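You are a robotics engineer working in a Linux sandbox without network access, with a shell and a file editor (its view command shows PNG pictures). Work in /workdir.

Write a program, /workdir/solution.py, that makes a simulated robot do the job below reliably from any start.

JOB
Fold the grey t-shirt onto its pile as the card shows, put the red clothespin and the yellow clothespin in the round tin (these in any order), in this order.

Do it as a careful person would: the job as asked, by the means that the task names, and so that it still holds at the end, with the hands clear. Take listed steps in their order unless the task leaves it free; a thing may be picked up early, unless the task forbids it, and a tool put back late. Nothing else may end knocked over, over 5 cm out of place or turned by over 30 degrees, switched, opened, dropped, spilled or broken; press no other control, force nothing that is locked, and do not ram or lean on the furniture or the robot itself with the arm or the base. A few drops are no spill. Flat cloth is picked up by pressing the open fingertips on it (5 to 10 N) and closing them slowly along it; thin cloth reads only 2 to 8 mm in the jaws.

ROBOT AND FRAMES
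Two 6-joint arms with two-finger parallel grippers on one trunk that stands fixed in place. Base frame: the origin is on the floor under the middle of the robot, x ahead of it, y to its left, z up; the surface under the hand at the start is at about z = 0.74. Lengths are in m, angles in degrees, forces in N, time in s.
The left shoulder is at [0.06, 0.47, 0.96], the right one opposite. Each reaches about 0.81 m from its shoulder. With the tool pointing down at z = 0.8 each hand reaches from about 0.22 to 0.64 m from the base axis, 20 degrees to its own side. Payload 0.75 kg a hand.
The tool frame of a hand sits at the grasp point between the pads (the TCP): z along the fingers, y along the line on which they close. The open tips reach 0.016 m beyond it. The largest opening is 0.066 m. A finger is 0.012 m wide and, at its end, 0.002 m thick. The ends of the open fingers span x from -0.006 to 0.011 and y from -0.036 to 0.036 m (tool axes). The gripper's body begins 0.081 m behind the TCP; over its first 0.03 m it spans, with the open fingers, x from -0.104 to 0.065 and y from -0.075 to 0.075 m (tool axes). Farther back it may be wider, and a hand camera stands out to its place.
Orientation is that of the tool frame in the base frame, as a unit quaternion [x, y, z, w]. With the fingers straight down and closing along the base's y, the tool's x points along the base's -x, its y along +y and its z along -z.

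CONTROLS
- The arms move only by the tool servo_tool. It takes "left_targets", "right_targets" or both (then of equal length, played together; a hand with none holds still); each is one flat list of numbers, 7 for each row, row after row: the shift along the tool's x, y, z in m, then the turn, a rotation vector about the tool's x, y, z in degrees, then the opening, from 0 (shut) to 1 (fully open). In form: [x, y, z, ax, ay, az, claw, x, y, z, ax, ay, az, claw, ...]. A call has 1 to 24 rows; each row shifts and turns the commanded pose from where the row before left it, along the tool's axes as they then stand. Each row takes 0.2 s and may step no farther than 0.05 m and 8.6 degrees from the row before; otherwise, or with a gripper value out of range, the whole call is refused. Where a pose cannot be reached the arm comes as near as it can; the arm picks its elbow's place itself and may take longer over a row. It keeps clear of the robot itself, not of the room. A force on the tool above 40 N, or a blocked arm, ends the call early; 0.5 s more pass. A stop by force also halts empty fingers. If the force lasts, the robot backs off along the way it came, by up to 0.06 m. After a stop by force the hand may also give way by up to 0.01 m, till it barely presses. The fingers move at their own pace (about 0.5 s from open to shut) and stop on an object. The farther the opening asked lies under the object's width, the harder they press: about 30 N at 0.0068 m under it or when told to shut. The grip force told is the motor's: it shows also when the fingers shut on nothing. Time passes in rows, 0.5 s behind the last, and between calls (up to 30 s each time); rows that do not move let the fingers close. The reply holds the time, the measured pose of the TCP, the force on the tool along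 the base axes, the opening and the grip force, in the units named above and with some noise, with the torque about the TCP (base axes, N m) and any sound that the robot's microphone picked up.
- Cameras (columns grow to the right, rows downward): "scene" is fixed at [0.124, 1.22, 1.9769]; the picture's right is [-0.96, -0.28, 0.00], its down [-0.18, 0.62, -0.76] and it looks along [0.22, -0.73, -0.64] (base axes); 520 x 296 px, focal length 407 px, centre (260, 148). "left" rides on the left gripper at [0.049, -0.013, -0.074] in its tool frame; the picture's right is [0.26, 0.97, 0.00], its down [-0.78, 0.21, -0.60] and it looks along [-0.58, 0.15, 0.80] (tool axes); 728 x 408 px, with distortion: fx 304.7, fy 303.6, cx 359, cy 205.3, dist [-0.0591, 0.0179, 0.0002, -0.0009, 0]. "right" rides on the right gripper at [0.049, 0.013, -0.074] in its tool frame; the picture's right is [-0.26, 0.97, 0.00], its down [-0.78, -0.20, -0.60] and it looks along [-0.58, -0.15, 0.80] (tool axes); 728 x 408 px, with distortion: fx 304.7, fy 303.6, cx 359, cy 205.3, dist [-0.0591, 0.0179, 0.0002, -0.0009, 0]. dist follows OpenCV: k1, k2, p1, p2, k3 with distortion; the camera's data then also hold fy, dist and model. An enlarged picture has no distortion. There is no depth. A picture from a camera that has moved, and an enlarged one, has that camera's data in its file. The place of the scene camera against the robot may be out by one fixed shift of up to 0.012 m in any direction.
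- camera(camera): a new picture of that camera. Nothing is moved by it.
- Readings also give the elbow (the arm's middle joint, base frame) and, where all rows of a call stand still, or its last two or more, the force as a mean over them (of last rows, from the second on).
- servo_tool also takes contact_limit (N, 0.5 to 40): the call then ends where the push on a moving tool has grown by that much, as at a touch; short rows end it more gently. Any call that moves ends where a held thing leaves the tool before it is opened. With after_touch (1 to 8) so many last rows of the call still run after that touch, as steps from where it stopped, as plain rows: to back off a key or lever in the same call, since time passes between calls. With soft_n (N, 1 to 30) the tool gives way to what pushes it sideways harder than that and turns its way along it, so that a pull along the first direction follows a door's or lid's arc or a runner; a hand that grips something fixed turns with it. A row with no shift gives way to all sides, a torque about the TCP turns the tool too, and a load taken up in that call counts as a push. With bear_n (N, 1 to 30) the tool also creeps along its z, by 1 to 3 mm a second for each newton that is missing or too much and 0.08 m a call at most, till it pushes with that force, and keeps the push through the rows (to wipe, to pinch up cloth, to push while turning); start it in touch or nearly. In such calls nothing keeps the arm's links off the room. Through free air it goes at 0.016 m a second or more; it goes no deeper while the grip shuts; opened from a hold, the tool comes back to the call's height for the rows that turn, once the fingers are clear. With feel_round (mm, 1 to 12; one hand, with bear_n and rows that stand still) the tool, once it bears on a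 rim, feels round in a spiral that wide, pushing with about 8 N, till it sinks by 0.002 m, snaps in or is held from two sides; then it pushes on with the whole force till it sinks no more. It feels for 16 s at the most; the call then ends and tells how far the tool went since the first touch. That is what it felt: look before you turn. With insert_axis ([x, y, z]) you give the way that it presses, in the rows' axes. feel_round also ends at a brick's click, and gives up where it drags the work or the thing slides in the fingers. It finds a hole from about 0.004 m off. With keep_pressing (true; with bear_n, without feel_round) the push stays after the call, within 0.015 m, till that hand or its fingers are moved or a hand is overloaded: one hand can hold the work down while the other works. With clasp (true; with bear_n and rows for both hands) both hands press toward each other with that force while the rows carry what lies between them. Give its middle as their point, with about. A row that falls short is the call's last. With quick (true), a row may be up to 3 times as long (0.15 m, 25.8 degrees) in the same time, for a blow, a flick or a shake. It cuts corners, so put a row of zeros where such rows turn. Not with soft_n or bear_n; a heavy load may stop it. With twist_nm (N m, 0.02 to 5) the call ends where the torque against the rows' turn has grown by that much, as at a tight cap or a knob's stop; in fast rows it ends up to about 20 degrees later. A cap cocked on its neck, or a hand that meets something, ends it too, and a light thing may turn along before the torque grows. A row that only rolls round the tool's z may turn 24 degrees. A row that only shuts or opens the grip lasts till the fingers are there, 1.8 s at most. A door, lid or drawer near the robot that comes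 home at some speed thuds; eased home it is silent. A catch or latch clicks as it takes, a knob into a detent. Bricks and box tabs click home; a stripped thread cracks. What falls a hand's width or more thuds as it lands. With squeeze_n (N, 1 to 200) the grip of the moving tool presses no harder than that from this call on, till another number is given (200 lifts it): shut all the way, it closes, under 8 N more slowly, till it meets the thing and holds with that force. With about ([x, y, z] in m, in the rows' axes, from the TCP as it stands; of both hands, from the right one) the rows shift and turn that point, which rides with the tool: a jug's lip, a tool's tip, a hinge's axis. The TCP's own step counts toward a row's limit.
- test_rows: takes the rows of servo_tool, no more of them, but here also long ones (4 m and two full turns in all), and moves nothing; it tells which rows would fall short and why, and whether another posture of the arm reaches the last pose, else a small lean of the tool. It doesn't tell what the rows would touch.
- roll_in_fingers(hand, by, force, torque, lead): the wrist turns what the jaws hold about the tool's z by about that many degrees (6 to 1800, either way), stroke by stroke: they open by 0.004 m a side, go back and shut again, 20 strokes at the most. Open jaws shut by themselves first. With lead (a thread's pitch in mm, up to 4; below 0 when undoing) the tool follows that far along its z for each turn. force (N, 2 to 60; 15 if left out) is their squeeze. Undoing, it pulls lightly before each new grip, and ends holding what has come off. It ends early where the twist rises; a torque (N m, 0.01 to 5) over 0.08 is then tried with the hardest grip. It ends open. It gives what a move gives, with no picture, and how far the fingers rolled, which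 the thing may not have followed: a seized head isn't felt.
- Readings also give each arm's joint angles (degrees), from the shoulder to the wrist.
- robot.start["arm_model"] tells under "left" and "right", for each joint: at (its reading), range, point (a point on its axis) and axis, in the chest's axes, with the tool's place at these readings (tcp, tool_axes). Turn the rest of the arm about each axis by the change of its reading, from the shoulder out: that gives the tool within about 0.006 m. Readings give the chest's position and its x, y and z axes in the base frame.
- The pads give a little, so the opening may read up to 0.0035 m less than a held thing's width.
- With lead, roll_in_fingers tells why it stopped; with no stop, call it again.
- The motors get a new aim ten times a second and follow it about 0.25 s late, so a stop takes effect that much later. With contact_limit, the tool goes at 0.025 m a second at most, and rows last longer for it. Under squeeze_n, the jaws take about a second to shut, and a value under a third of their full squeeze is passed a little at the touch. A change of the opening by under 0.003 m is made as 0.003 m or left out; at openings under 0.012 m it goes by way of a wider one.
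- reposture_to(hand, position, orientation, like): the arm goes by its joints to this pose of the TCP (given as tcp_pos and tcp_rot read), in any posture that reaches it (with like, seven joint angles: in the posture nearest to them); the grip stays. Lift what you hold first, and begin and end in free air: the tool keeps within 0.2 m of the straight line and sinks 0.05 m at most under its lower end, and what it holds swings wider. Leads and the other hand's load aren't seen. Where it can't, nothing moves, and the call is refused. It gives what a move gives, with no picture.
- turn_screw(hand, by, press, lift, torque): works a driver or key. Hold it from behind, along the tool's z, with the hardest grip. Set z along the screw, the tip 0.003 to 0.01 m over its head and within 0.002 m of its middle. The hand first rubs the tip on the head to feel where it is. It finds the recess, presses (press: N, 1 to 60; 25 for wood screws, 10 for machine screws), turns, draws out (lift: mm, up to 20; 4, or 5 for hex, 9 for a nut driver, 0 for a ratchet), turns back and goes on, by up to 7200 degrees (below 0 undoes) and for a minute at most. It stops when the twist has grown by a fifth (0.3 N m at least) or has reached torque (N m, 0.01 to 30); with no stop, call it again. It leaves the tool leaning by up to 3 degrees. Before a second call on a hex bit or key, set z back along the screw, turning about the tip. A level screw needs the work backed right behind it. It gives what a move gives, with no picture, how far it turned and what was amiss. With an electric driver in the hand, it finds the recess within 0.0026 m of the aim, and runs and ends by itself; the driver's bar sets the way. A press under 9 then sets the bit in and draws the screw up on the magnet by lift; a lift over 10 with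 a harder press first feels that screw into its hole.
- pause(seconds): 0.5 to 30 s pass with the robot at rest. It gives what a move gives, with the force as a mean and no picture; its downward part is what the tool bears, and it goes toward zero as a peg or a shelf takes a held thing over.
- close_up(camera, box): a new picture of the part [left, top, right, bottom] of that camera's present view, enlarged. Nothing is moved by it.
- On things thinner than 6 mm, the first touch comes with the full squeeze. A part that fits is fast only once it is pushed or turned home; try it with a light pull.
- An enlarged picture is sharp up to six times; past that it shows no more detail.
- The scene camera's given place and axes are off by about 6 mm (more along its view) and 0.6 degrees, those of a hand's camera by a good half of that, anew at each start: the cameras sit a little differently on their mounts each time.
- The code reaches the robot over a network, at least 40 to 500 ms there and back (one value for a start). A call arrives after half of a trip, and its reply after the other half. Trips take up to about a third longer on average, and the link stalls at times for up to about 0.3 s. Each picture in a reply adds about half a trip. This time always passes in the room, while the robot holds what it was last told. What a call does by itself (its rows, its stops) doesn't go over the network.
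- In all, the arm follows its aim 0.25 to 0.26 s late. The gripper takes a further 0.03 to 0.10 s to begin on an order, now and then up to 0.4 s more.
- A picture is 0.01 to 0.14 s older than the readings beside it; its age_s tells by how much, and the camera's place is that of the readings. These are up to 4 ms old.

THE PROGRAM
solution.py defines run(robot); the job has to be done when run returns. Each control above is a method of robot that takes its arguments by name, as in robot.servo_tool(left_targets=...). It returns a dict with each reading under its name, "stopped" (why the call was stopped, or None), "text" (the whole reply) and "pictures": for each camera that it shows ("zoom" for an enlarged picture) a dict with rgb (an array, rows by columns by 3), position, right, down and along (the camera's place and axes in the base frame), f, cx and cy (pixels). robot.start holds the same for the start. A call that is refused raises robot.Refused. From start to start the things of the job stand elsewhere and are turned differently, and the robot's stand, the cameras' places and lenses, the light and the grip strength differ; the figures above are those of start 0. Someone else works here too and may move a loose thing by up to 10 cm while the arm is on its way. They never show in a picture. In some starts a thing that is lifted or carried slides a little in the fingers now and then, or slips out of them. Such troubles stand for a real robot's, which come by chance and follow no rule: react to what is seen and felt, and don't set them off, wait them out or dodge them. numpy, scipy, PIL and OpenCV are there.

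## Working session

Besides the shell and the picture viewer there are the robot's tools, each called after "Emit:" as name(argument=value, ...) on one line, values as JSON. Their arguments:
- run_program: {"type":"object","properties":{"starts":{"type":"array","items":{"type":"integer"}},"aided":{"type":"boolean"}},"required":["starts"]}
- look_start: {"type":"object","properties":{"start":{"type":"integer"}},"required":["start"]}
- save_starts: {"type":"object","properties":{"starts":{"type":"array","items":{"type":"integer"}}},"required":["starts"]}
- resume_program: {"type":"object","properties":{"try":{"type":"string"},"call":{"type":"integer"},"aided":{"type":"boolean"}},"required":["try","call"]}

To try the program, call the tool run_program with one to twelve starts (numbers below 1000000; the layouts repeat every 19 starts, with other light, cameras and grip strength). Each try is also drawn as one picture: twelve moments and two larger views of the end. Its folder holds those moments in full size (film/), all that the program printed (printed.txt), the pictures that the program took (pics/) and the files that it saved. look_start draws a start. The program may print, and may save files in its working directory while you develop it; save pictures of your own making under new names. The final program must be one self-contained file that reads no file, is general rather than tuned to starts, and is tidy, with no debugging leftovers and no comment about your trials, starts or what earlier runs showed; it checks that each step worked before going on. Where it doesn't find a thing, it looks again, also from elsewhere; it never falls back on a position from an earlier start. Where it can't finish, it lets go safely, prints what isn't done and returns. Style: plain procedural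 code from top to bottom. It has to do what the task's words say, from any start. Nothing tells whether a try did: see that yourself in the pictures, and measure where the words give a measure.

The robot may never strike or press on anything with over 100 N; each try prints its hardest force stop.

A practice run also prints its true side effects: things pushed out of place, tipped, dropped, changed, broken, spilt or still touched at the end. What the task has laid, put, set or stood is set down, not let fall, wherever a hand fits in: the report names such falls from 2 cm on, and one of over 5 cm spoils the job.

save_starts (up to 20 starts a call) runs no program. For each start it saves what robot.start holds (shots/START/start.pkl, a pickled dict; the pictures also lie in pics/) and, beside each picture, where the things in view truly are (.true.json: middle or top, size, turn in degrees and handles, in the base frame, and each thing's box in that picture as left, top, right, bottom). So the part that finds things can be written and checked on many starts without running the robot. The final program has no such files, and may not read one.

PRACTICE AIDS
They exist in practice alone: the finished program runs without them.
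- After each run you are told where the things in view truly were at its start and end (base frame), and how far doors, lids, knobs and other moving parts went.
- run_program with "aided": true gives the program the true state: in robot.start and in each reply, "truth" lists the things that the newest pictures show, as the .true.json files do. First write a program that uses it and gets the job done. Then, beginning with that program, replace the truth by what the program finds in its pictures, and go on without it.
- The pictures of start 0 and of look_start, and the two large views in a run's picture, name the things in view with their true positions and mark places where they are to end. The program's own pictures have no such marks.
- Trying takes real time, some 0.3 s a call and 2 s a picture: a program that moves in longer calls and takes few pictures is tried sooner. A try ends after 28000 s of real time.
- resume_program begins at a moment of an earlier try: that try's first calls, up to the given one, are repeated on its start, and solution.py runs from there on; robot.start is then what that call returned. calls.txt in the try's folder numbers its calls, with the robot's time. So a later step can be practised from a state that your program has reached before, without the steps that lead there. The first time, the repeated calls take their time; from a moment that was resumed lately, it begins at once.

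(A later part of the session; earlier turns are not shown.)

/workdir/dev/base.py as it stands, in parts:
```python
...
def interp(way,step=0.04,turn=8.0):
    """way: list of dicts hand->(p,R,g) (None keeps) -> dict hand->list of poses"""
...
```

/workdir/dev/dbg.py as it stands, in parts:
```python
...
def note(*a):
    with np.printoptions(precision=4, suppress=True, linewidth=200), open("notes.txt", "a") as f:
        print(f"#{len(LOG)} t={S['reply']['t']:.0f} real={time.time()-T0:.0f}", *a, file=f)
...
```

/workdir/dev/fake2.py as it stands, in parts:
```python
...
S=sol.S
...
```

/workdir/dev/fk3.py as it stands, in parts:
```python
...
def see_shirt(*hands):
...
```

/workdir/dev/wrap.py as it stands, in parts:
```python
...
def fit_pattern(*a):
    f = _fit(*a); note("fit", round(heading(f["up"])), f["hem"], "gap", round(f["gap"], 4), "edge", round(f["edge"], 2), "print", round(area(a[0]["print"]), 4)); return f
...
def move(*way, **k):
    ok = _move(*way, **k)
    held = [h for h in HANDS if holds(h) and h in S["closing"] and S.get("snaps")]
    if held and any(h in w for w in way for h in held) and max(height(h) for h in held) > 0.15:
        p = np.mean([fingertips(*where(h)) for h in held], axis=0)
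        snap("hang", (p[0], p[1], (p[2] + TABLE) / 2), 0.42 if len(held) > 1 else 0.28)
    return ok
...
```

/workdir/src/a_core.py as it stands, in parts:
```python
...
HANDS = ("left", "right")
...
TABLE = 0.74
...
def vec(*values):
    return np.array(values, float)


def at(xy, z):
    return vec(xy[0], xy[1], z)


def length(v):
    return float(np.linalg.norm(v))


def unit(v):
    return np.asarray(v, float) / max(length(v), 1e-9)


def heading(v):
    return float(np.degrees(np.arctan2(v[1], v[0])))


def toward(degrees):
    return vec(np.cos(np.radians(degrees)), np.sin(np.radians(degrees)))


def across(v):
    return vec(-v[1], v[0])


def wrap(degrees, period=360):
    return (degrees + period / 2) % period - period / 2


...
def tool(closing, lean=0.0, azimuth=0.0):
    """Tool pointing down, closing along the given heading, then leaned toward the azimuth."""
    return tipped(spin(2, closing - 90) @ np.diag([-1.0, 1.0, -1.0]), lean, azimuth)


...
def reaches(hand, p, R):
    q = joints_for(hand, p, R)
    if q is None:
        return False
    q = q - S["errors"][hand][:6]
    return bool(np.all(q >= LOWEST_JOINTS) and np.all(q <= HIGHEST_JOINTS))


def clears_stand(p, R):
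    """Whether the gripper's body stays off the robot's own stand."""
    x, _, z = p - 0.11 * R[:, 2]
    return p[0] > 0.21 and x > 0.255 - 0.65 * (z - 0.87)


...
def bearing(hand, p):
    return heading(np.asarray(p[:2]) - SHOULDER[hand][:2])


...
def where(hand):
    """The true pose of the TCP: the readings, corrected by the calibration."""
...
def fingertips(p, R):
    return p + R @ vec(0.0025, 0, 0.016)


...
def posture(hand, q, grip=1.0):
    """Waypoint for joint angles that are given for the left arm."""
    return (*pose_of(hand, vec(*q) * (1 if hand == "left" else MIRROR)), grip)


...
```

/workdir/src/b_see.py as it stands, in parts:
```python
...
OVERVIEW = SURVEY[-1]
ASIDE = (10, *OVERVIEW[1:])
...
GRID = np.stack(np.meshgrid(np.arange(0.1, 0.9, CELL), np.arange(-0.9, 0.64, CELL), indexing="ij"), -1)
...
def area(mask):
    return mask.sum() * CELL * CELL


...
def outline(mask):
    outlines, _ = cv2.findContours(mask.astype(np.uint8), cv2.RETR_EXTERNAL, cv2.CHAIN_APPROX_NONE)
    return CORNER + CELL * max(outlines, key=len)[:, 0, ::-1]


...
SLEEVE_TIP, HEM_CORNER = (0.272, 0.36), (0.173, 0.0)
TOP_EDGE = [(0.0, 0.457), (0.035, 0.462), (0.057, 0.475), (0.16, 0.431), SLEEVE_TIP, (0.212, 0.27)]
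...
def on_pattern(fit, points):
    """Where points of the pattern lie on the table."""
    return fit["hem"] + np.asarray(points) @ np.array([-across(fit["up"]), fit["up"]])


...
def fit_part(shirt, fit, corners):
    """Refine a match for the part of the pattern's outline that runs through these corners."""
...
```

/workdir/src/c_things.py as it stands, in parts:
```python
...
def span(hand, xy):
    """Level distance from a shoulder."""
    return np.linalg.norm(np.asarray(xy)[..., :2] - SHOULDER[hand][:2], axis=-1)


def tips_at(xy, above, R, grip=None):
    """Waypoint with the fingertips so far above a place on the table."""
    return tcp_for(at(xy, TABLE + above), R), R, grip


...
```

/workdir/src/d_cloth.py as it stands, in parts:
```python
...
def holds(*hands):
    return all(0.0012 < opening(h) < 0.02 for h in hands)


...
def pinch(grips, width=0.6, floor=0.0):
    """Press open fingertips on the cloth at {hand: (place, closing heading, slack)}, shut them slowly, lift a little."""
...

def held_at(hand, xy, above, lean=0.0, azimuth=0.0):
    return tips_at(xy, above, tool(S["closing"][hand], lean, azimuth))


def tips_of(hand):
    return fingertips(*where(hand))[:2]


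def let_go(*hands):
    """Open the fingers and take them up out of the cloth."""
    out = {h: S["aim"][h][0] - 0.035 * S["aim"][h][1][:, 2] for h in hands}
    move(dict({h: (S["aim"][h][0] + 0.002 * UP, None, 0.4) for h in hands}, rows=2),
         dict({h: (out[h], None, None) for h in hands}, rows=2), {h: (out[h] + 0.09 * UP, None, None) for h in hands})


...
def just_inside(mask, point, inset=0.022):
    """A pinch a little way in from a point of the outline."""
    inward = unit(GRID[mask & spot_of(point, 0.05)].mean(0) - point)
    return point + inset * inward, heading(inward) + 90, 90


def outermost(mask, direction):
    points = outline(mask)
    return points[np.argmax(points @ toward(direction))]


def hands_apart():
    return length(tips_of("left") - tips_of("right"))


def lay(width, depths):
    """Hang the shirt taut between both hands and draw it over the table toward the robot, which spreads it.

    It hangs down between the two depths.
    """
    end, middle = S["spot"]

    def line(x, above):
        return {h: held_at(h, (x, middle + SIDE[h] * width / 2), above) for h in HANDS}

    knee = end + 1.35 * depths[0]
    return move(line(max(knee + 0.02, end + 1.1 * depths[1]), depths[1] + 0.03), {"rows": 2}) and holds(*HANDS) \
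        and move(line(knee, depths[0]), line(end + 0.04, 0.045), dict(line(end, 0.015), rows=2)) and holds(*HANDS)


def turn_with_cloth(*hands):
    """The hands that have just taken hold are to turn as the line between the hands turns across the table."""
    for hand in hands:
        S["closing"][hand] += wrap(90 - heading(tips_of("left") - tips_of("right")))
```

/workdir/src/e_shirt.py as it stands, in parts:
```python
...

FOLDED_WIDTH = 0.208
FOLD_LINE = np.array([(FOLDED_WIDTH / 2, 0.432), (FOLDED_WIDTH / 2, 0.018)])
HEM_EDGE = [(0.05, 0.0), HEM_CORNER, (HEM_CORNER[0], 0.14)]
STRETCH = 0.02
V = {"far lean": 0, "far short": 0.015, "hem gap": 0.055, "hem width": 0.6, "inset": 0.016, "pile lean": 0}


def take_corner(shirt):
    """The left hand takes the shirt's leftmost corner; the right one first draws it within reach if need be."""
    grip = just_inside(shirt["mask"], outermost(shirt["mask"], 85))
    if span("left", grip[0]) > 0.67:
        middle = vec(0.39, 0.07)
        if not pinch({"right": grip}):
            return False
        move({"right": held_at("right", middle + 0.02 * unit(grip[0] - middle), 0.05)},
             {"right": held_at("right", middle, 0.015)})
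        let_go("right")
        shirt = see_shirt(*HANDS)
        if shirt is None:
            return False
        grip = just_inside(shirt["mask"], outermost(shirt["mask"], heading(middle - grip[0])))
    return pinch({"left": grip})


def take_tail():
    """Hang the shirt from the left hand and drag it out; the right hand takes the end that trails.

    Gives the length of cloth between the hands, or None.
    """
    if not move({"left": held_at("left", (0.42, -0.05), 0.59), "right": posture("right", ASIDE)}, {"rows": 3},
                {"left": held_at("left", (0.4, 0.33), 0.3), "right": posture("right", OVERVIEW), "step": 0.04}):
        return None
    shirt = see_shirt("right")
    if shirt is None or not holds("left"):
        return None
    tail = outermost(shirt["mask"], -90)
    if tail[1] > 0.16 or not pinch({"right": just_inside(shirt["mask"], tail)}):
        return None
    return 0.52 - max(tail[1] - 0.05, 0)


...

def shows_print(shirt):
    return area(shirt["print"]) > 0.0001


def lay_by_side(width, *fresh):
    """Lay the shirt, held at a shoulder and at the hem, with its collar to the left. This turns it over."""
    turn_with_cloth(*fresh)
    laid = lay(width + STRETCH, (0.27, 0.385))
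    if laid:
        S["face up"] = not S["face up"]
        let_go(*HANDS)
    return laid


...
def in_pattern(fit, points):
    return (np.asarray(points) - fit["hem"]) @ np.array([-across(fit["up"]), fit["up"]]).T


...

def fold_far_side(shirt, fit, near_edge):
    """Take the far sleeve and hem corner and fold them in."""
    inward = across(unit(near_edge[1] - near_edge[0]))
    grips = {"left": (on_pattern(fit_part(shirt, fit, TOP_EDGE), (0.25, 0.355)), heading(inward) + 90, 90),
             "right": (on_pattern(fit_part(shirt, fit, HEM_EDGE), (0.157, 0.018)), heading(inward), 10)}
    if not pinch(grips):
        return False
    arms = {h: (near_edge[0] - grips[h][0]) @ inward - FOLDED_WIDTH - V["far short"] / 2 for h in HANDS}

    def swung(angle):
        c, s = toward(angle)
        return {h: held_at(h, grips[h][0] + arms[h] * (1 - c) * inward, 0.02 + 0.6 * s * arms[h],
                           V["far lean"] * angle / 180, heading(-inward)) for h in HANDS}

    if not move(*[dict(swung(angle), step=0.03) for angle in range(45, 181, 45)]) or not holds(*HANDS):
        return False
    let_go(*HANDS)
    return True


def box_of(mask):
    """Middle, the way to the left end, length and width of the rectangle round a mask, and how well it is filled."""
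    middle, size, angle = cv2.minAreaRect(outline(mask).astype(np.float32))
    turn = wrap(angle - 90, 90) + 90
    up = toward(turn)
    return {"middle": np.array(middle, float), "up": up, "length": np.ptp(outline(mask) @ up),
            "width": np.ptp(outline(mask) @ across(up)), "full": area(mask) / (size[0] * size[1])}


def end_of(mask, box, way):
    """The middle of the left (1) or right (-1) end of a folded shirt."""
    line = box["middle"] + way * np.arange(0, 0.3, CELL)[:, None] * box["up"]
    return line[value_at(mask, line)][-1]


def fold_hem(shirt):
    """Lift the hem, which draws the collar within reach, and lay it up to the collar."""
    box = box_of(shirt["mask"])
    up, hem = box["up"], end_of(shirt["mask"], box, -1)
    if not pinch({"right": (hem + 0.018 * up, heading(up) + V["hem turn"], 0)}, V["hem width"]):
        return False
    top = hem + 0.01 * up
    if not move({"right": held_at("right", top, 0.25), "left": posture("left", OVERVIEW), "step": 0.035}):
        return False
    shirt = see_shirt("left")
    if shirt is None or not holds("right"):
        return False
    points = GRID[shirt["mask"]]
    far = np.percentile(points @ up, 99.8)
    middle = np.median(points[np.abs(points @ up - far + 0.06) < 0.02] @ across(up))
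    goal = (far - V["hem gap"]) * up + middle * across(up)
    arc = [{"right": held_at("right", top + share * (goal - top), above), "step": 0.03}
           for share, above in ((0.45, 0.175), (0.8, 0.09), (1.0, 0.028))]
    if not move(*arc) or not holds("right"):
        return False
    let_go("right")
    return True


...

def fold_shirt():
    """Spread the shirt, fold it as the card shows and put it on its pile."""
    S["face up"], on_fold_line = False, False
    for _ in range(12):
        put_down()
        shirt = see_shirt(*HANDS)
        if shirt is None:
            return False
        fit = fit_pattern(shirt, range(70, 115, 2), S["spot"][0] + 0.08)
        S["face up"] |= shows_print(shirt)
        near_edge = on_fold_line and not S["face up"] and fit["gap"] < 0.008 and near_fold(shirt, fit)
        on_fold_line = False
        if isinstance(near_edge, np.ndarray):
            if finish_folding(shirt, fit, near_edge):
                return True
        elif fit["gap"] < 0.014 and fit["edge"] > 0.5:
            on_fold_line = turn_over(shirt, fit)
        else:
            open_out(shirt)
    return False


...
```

View /workdir/v/a.png

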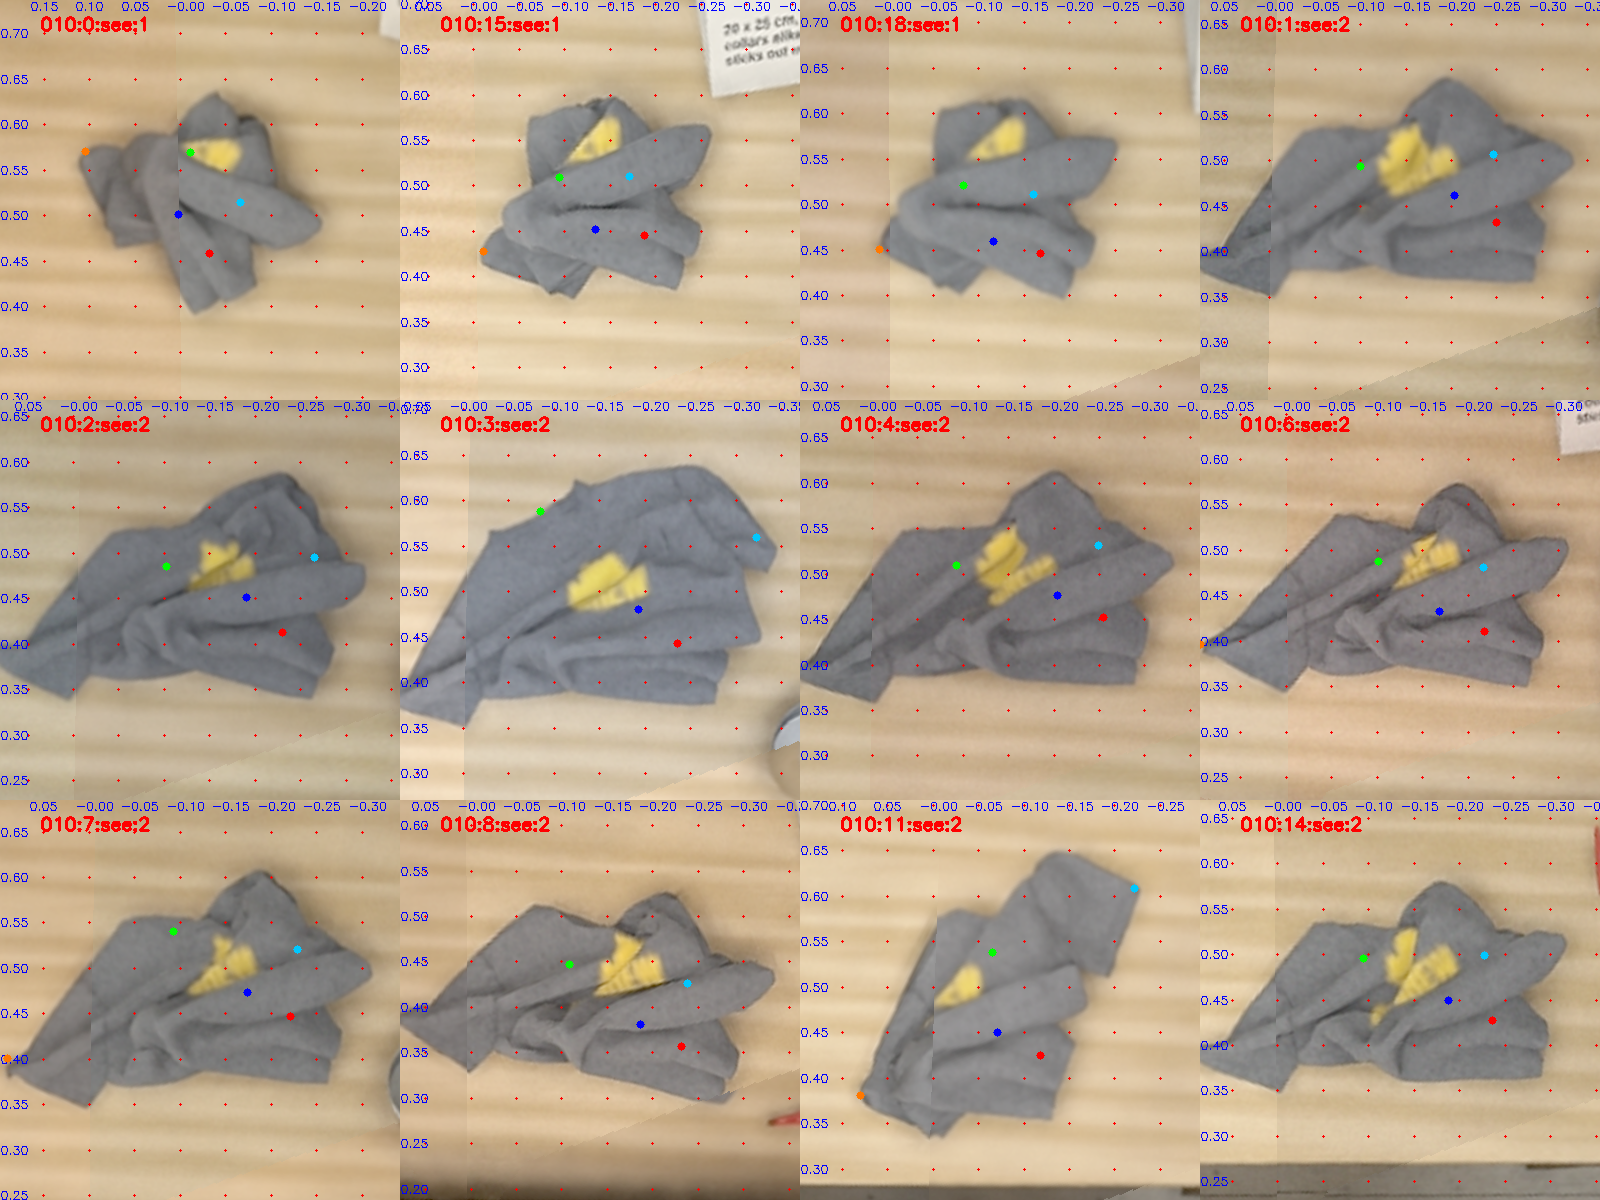

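```bash
cd /workdir && python - <<'E'
import re
p='src/e_shirt.py'; s=open(p).read()
a=s.index('FOLDED_WIDTH = 0.208'); b=s.index('def shows_print')
s=s[:a]+'''FOLDED_WIDTH = 0.208
# Where the shirt is pinched, in the pattern: a fold uses up a little cloth.
FOLD_LINE = np.array([(0.122, 0.424), (0.11, 0.018)])
SHOULDER_SPOT, SLEEVE_SPOT = vec(0.185, 0.395), vec(0.242, 0.365)
HEM_EDGE = [(0.05, 0.0), HEM_CORNER, (HEM_CORNER[0], 0.14)]
STRETCH = 0.022
V = {"far short": 0.015, "hem gap": 0.05, "grip": "mid", "width": 0.75, "inset": 0.012, "air lean": 0, "pile lean": 0, "release": 0.09}


def take_from_heap(shirt):
    """Draw the heap's leftmost lobe, a sleeve, out of it; the left hand takes it by the shoulder."""
    grip = just_inside(shirt["mask"], outermost(shirt["mask"], 85))
    hand = "left" if span("left", grip[0]) < 0.67 else "right"
    goal = vec(0.39, 0.07 if hand == "right" else grip[0][1] + 0.19)
    if not pinch({hand: grip}):
        return False
    move({hand: held_at(hand, goal + 0.02 * unit(grip[0] - goal), 0.05)}, {hand: held_at(hand, goal, 0.015)})
    let_go(hand)
    shirt = see_shirt(*HANDS)
    if shirt is None:
        return False
    points = outline(shirt["mask"])
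    tip = points[np.argmin(np.linalg.norm(points - goal - 0.03 * unit(goal - grip[0]), axis=1))]
    points = points[np.abs(np.linalg.norm(points - tip, axis=1) - 0.1) < 0.003]
    return len(points) > 0 and pinch({"left": just_inside(shirt["mask"], points[np.argmax(points[:, 0])], 0.016)})


def take_corner(shirt):
    """The left hand takes the farthest corner that it reaches."""
    for direction in range(15, 100, 15):
        grip = just_inside(shirt["mask"], outermost(shirt["mask"], direction))
        if span("left", grip[0]) < 0.68:
            return pinch({"left": grip})
    return take_from_heap(shirt)


def take_tail():
    """Hang the shirt from the left hand and drag it out; the right hand takes the end that trails.

    Gives the length of cloth between the hands, or None.
    """
    drag = [{"left": held_at("left", xy, above), "step": 0.04}
            for xy, above in (((0.38, 0.06), 0.47), ((0.39, 0.28), 0.42), ((0.4, 0.4), 0.3))]
    drag[-1]["right"] = posture("right", OVERVIEW)
    if not move({"left": held_at("left", (0.38, -0.08), 0.63), "right": posture("right", ASIDE)}, {"rows": 3}, *drag):
        return None
    shirt = see_shirt("right")
    if shirt is None or not holds("left"):
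        return None
    tail = outermost(shirt["mask"], -105)
    if tail[1] > 0.16 or not pinch({"right": just_inside(shirt["mask"], tail)}):
        return None
    return min(length(fingertips(*where("left")) - at(tail, TABLE)) + 0.01, 0.52)


def open_out(shirt):
    """From a heap, lay the shirt out with its collar to the left.

    Hung by a shoulder it trails the opposite hem corner; laid by these two it shows the other
    shoulder; laid by that shoulder and the hem corner it lies open.
    """
    if not (take_from_heap if area(shirt["mask"]) < 0.055 else take_corner)(shirt):
        return
    for _ in range(4):
        width = take_tail()
        if width is None or not lay(width, (0.24, 0.31)):
            return
        let_go("left")
        shirt = see_shirt("left")
        if shirt is None or not holds("right"):
            return
        fit = fit_pattern(shirt, [*range(27, 64, 3), *range(-63, -26, 3)], S["spot"][0] + 0.1)
        if fit["gap"] < 0.009 and fit["edge"] > 0.3:
            side = vec(np.sign(fit["up"][1]), 1)
            fit = fit_part(shirt, fit, side * TOP_EDGE)
            S["face up"] = shows_print(shirt)
            if not pinch({"left": (on_pattern(fit, side * SHOULDER_SPOT), heading(fit["up"]) + 90, 90)}):
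                return
            note("right hand in pattern", in_pattern(fit, tips_of("right")))
            if side[0] > 0 and length(in_pattern(fit, tips_of("right")) - HEM_CORNER) < 0.1:
                lay_by_side(hands_apart(), "left")
                return
        elif not take_corner(shirt):
            return
        let_go("right")


'''+s[b:]
s=s.replace('''    turn_with_cloth(*fresh)
    laid = lay(width + STRETCH, (0.27, 0.385))''','''    turn_with_cloth(*fresh)
    laid = lay(width + STRETCH, (0.27, 0.385), max(S["spot"][1], 0.025) if S["face up"] and len(fresh) > 1 else None)''')
a=s.index('def fold_far_side'); b=s.index('def box_of')
s=s[:a]+'''def fold_far_side(shirt, fit, near_edge):
    """Take the far sleeve and hem corner and fold them in."""
    up = unit(near_edge[1] - near_edge[0])
    inward = across(up)
    grips = {"left": (on_pattern(fit_part(shirt, fit, TOP_EDGE), SLEEVE_SPOT), heading(up) - 35, 20),
             "right": (on_pattern(fit_part(shirt, fit, HEM_EDGE), (0.157, 0.018)), heading(inward), 10)}
    if not pinch(grips):
        return False
    arms = {h: (near_edge[0] - grips[h][0]) @ inward - FOLDED_WIDTH - V["far short"] / 2 for h in HANDS}

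    def swung(angle):
        c, s = toward(angle)
        return {h: held_at(h, grips[h][0] + arms[h] * (1 - c) * inward, 0.02 + 0.6 * s * arms[h],
                           turn=mirror_turn(h, heading(up)) * angle / 180) for h in HANDS}

    if not move(*[dict(swung(angle), step=0.03) for angle in range(45, 181, 45)]) or not holds(*HANDS):
        return False
    let_go(*HANDS)
    return True


'''+s[b:]
a=s.index('def fold_hem'); b=s.index('def fold_shirt')
s=s[:a]+'''def hem_grips(shirt):
    box = box_of(shirt["mask"])
    up, hem = box["up"], end_of(shirt["mask"], box, -1)
    far = -across(up)
    points = GRID[shirt["mask"]] - hem
    edges = np.percentile(points[np.abs(points @ up - 0.04) < 0.015] @ far, (1, 99))
    return up, {"left": (hem + (edges[0] + 0.018) * far + 0.016 * up, heading(up) - 45, 20),
                "right": (hem + (edges[1] - 0.022) * far + 0.015 * up, heading(up), 0)}


def hem_way(up, grips):
    # The lifted hem draws the collar along, till it lies 0.295 m from the hands.
    top = min(-0.17 - grips["left"][0][1], 0)
    goal = top + 0.295 - V["hem gap"]
    way = []
    for along, above, share in ((top, 0.1, 0.25), (top, 0.27, 0.5), (0.55 * top + 0.45 * goal, 0.175, 0.7),
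                                (0.2 * top + 0.8 * goal, 0.09, 0.9), (goal, 0.028, 1.0)):
        way.append({h: held_at(h, grips[h][0] + along * up, above, 30 * (h == "left"), -60,
                               share * mirror_turn(h, heading(up) - 90)) for h in HANDS})
    return [dict(w, step=0.035) for w in way]


def fold_hem(shirt):
    """Lift the hem by its corners, which draws the collar within reach, and lay it up to the collar."""
    up, grips = hem_grips(shirt)
    if not pinch(grips) or not move(*hem_way(up, grips)) or not holds(*HANDS):
        return False
    let_go(*HANDS)
    return True


PILE_TOP, PILE_LENGTH = 0.041, 0.244


def over_pile(xy, above, lean, azimuth):
    """Waypoint for the right hand so high over the pile, leaning as much of the wish as it can."""
    for less in range(lean, -1, -3):
        p, R, _ = held_at("right", xy, PILE_TOP + above, less, azimuth)
        if clears_stand(p, R) and reaches("right", p - 0.02 * toward3(bearing("right", p)), R):
            break
    return {"right": (p, R, None), "step": 0.03}


def toward3(degrees):
    return at(toward(degrees), 0)


def put_on_pile(shirt):
    """Take the folded shirt by its fold, turn it over as it hangs and draw it onto the pile."""
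    box = box_of(shirt["mask"])
    up, fold = box["up"], end_of(shirt["mask"], box, -1)
    pile, collar = S["pile"]["middle"], S["pile"]["collar"]
    inward, onward, size, end = up, collar, box["length"], pile - PILE_LENGTH / 2 * collar
    if V["grip"] == "corner":
        slant = 38
        fold = fold - (box["width"] / 2 - 0.004) * across(up)
        inward, onward = toward(heading(up) + slant), toward(heading(collar) - slant)
        size, end = 0.31, end + (FOLDED_WIDTH / 2 - 0.004) * across(collar)
    if not pinch({"right": (fold + V["inset"] * inward, heading(inward), 0)}, width=V["width"], floor=0.003):
        return False
    hang = size - 0.02
    way = [{"right": held_at("right", fold + 0.35 * hang * inward, 0.7 * hang), "step": 0.035},
           {"right": held_at("right", fold + 0.45 * hang * inward, hang + 0.09), "step": 0.035}]
    S["closing"]["right"] += wrap(heading(-onward) - heading(inward))
    way += [over_pile(end + (size + 0.03) * onward, hang + 0.04, V["air lean"], heading(onward)), {"rows": 3}]
    if not move(*way) or not holds("right"):
        return False
    # Along this curve the hanging cloth stays taut, and its far end comes to lie at the pile's far edge.
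    heights, spans = hang * vec(0.1, 0.4, 0.67, 0.89, 1.0), hang * vec(0.97, 0.81, 0.55, 0.2, 0.0)
    way = []
    for above in [h for h in heights[::-1] if h > V["release"] + 0.02] + [V["release"]]:
        share = (hang - above) / (hang - V["release"])
        xy = end + (size + 0.03 * (1 - share) - np.interp(above, heights, spans)) * onward
        way.append(over_pile(xy, above, int(V["air lean"] + share * (V["pile lean"] - V["air lean"])), heading(onward)))
    move(*way)
    let_go("right")
    return True


'''+s[b:]
open(p,'w').write(s)
p='src/d_cloth.py'; s=open(p).read()
s=s.replace('''def held_at(hand, xy, above, lean=0.0, azimuth=0.0):
    return tips_at(xy, above, tool(S["closing"][hand], lean, azimuth))
''','''def held_at(hand, xy, above, lean=0.0, azimuth=0.0, turn=0.0):
    return tips_at(xy, above, tool(S["closing"][hand] + turn, lean, azimuth))


def mirror_turn(hand, axis):
    """How far a pinch turns when its cloth is folded over a line with this heading."""
    return 2 * wrap(axis - S["closing"][hand] + 90, 180)
''')
s=s.replace('def lay(width, depths):','def lay(width, depths, middle=None):').replace('    end, middle = S["spot"]\n','    end, middle = S["spot"][0], middle or S["spot"][1]\n')
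open(p,'w').write(s)
E
cat dev/fake2.py dev/fk3.py dev/build.sh dev/ld.py
```

```text
"""dry run with real survey data and scripted perception"""
import sys; sys.path.insert(0,'/workdir/dev')
from fake import *
import glob
k=int(sys.argv[1]); d=f'/tmp/fake_start{k}'; os.makedirs(d,exist_ok=True); os.chdir(d)
if os.path.exists('notes.txt'): os.remove('notes.txt')
V,E=pickle.load(open(glob.glob(f'/workdir/runs/00[56]_start{k%19}/027_survey.pkl')[0],'rb'))
S=sol.S
for x in V: x.setdefault('other',(np.array([0,0,5.]),np.eye(3)))
def survey():
    for q in sol.SURVEY: sol.views_from(q)
    S['errors']=E; sol.map_table(V); S['things']={n:sol.find_thing(V[4:],n) for n in sol.SIZE}; S['heap']=sol.find_shirt(V[-2:])['mask']
    S['errors']={h:np.zeros(12) for h in E}; return []
sol.survey=survey
sol.find_thing0=sol.find_thing
def ft(views,n): return sol.find_thing0(views,n) if len(views)>4 else S['things'][n]
sol.find_thing=ft
sol.opening=lambda h:0.01
sol.keep=lambda *a:None
exec(open(sys.argv[2]).read())
f=Fake(k); sol.run(f); report(f); print(open('notes.txt').read() if len(sys.argv)>3 else ''.join(l for l in open('notes.txt') if not l.startswith('#') or 'Trace' in l))
step=[0]
def shirt_of(mask,pr=False):
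    return {'mask':mask,'print':mask if pr else mask&False,'chart':{'seen':np.ones_like(mask)}}
def pat(collar,hem,x0): return sol.patch(sol.on_pattern({'hem':np.array(hem),'up':sol.toward(collar)},sol.PATTERN))&(sol.GRID[...,0]>x0)
def see_shirt(*hands):
    sol.move({h: sol.posture(h, sol.OVERVIEW) for h in hands}, {"rows": 1})
    e,m=S['spot']; xc=e+.092; P=lambda *p:sol.patch(np.array(p))
    if sys._getframe(1).f_code.co_name=='take_corner': return shirt_of(P((.38,.09),(.5,-.2),(.55,0)))
    seq=[lambda:shirt_of(S['heap']),lambda:shirt_of(P((.4,-.01),(.5,.3),(.35,.3))),
         lambda:shirt_of(pat(45,(e-.125,m-.15),e),True),
         lambda:shirt_of(pat(97,(e+.15,m-.21),e)),lambda:shirt_of(pat(90,(xc,m-.226),xc-.104),True),lambda:shirt_of(pat(90,(xc,m-.226),xc-.104)),
         lambda:shirt_of(pat(90,(xc,m-.226),xc-.104)&(sol.GRID[...,0]<xc+.104)),lambda:shirt_of(P((xc-.1,-.2),(xc+.1,-.2),(xc+.1,m+.03),(xc-.1,m+.03))),
         lambda:shirt_of(P((xc-.1,m-.22),(xc+.1,m-.22),(xc+.1,m+.03),(xc-.1,m+.03)))]
    step[0]+=1; return seq[step[0]-1]()
sol.see_shirt=see_shirt
sol.snap=lambda *a:None
sol.opening=lambda h:min(f.op[h],0.066) if f.op[h]>0 else 0.008
sol.is_in_tin=lambda p:True
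#!/bin/bash
# build.sh parts... -> solution.py
cd /workdir; : > solution.py; for f in "$@"; do cat $f >> solution.py; printf '\n\n' >> solution.py; done; python3 -m py_compile solution.py
import sys,glob,pickle,json,os; sys.path.insert(0,'/workdir/dev')
import numpy as np, cv2
from mont import mont
np.set_printoptions(precision=3,suppress=True,linewidth=200)
for f in sorted(glob.glob('/workdir/src/[a-y]_*.py')): exec(compile(open(f).read(),f,'exec'))
def load_survey(k):
    v,e=pickle.load(open(glob.glob(f'/workdir/runs/00[56]_start{k}/027_survey.pkl')[0],'rb')); S.clear(); S['errors']=e; [x.setdefault('other',(vec(0,0,5),np.eye(3))) for x in v]; return v
def truth(k): return json.load(open(f'/workdir/shots/{k%19}/pics/000_scene.true.json'))['things']
def th(k,name): return next((t for t in truth(k) if t['name']==name),None)
def show(im,label='',box=None):
    im=np.asarray(im)
    if im.ndim==2: im=np.dstack([im*(255 if im.dtype==bool else 1)]*3)
    im=np.clip(im,0,255).astype(np.uint8)
    if box: (c0,r0),(c1,r1)=cell_of(np.array(box).reshape(2,2).T); im=im[max(r0,0):r1,max(c0,0):c1]
    im=im[::-1,::-1,::-1].copy(); cv2.putText(im,str(label),(3,16),0,0.55,(0,255,0),1,cv2.LINE_AA); return im
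def draw(im,pts,col,closed=True): cv2.polylines(im,[cell_of(np.array(pts))],closed,col,1)
def dot(im,p,col,r=3): cv2.circle(im,tuple(int(v) for v in cell_of(np.array(p))),r,col,-1)
```

```bash
cd /workdir; ls; ls src dev; wc -l src/*.py; cat dev/var1.py; cat dev/wrap.py; cat dev/fk3.py
```

```text
__pycache__
dev
pics
runs
shots
solution.py
src
start0
v
dev:
__pycache__
base.py
big.py
big2.py
build.sh
cal1.py
cal2.py
cal3.py
cal4.py
cal5.py
cal6.py
dbg.py
exp1.py
exp2.py
exp3.py
fake.py
fake2.py
fk2.py
fk3.py
fr.py
ld.py
masks.pkl
mont.py
obs.pkl
ov.py
ov2.py
ov3.py
ov4.py
pinerr.py
seq.py
sheet.py
sv.py
t_fit.py
t_fit2.py
t_map.py
t_off.py
t_park.py
t_tin.py
tl.py
var1.py
vis.py
wrap.py

src:
a_core.py
b_see.py
c_things.py
d_cloth.py
e_shirt.py
f_run.py
  355 src/a_core.py
  308 src/b_see.py
  231 src/c_things.py
  127 src/d_cloth.py
  276 src/e_shirt.py
   23 src/f_run.py
 1320 total
def variant(k):
    i = [0, 1, 2, 3, 4, 6, 7, 8, 11, 14, 15, 18, k].index(k)
    globals()["STRETCH"] = (0.012, 0.028)[i % 2]
    V.update({"far lean": (0, 35)[i // 2 % 2], "hem width": (0.6, 0.9, 0.9)[i % 3], "hem turn": (0, 0, 90)[i % 3],
              "inset": (0.008, 0.02)[i // 3 % 2], "pile lean": (0, 35)[(i + i // 4) % 2]})
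    if V["hem turn"]: V["hem gap"] = 0.045
    print(STRETCH, list(V.values()))
# ---- development wrappers
LIMIT = 4800
_call2 = call
def call(name, **a):
    if time.time() - T0 > LIMIT and not S.get("over"):
        S["over"] = 1; raise RuntimeError("time")
    return _call2(name, **a)
def tr(tag=""):
    t = [t for t in S.get("truth") or [] if t["name"] == "grey t-shirt"]
    if t: note(tag, {k: v for k, v in t[0].items() if k not in ("name", "box")})
def snap(tag, centre=(0.45, 0.0, 0.85), r=0.42):
    c = S["robot"].start["pictures"].get("scene") or S.get("scene")
    if c is None: c = call("camera", camera="scene")["pictures"]["scene"]
    S["scene"] = c
    d = (vec(*centre) - c["position"]) @ np.array([c["right"], c["down"], c["along"]]).T
    u, v, s = c["cx"] + c["f"] * d[0] / d[2], c["cy"] + c["f"] * d[1] / d[2], c["f"] * r / d[2]
    H, W = c["rgb"].shape[:2]
    box = [int(max(u - s, 0)), int(max(v - 0.75 * s, 0)), int(min(u + s, W)), int(min(v + 0.75 * s, H))]
    try:
        im = call("close_up", camera="scene", box=box)["pictures"]["zoom"]["rgb"]
        cv2.imwrite(f"{len(LOG):03d}_{tag}.jpg", im[..., ::-1])
    except S["robot"].Refused as e: note("snap refused", e)
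def state(): return {k: v for k, v in S.items() if k not in ("robot", "reply", "scene")}
_find_shirt = find_shirt
def find_shirt(views, *a, **k):
    if "things" in S: keep("see", (views, state())); tr("see")
    if S.get("snaps") == 2 and len(views) == 2: snap("flat", (0.42, 0.02, 0.75), 0.26)
    return _find_shirt(views, *a, **k)
def logged(name, show=lambda r: r, after=None):
    f = globals()[name]
    def g(*a, **k):
        note(">", name)
        r = f(*a, **k)
        note("<", name, show(r))
        if after: after()
        return r
    globals()[name] = g
_fit = fit_pattern
def fit_pattern(*a):
    f = _fit(*a); note("fit", round(heading(f["up"])), f["hem"], "gap", round(f["gap"], 4), "edge", round(f["edge"], 2), "print", round(area(a[0]["print"]), 4)); return f
_try = try_pinch
def try_pinch(grips, *a):
    t = time.time(); _try(grips, *a)
    note("pinch", a, "real", round(time.time() - t), [(h, g[0], round(S["closing"].get(h, 0)), "lean", round(np.degrees(np.arccos(min(1, -where(h)[1][2, 2])))), "op", opening(h), S["reply"][h + "_grasp_force"], "tips", fingertips(*where(h))) for h, g in grips.items()])
_move = move
def move(*way, **k):
    ok = _move(*way, **k)
    held = [h for h in HANDS if holds(h) and h in S["closing"] and S.get("snaps")]
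    if held and any(h in w for w in way for h in held) and max(height(h) for h in held) > 0.15:
        p = np.mean([fingertips(*where(h)) for h in held], axis=0)
        snap("hang", (p[0], p[1], (p[2] + TABLE) / 2), 0.42 if len(held) > 1 else 0.28)
    return ok
_let_go = let_go
def let_go(*hands):
    if hands and S.get("snaps") == 2 and holds(*hands):
        p = np.mean([fingertips(*where(h)) for h in hands], axis=0); snap("release", p + (0.04, 0, 0), 0.3)
        note("release at", [fingertips(*where(h)) for h in hands], [opening(h) for h in hands])
    _let_go(*hands)
def see_pile():
    views = [v for q in (SURVEY[6], SURVEY[7]) for v in views_from(q, ["right"])] + look_at("right", S["pile"]["middle"], 0.45)
    keep("pile", (views, state())); tr("pile"); snap("pile", at(S["pile"]["middle"], 0.78), 0.2)
def setsnaps(n): return lambda: S.update(snaps=n)
for n in ("take_corner", "take_tail", "open_out", "near_fold", "fold_far_side", "fold_hem", "box_of", "bring", "put_in_tin", "is_in_tin", "fold_shirt"): logged(n)
logged("put_on_pile", after=see_pile)
logged("clear_work_area", lambda r: S["things"], after=setsnaps(1))
_near = turn_over
def turn_over(*a):
    S["snaps"] = 2; note("> turn_over, face up", S["face up"]); r = _near(*a); note("< turn_over", r); return r
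_lay = lay
def lay(*a):
    r = _lay(*a); note("lay", a, r, "apart %.3f" % hands_apart(), [(opening(h), S["reply"][h + "_force"]) for h in HANDS]); return r
_run = run
def run(robot):
    try:
        variant(startno()); _run(robot)
    except Exception:
        import traceback
        note(traceback.format_exc()); print("EXC")
    finally:
        dump()
step=[0]
def shirt_of(mask,pr=False):
    return {'mask':mask,'print':mask if pr else mask&False,'chart':{'seen':np.ones_like(mask)}}
def pat(collar,hem,x0): return sol.patch(sol.on_pattern({'hem':np.array(hem),'up':sol.toward(collar)},sol.PATTERN))&(sol.GRID[...,0]>x0)
def see_shirt(*hands):
    sol.move({h: sol.posture(h, sol.OVERVIEW) for h in hands}, {"rows": 1})
    e,m=S['spot']; xc=e+.092; P=lambda *p:sol.patch(np.array(p))
    if sys._getframe(1).f_code.co_name=='take_corner': return shirt_of(P((.38,.09),(.5,-.2),(.55,0)))
    seq=[lambda:shirt_of(S['heap']),lambda:shirt_of(P((.4,-.01),(.5,.3),(.35,.3))),
         lambda:shirt_of(pat(45,(e-.125,m-.15),e),True),
         lambda:shirt_of(pat(97,(e+.15,m-.21),e)),lambda:shirt_of(pat(90,(xc,m-.226),xc-.104),True),lambda:shirt_of(pat(90,(xc,m-.226),xc-.104)),
         lambda:shirt_of(pat(90,(xc,m-.226),xc-.104)&(sol.GRID[...,0]<xc+.104)),lambda:shirt_of(P((xc-.1,-.2),(xc+.1,-.2),(xc+.1,m+.03),(xc-.1,m+.03))),
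         lambda:shirt_of(P((xc-.1,m-.22),(xc+.1,m-.22),(xc+.1,m+.03),(xc-.1,m+.03)))]
    step[0]+=1; return seq[step[0]-1]()
sol.see_shirt=see_shirt
sol.snap=lambda *a:None
sol.opening=lambda h:min(f.op[h],0.066) if f.op[h]>0 else 0.008
sol.is_in_tin=lambda p:True
```

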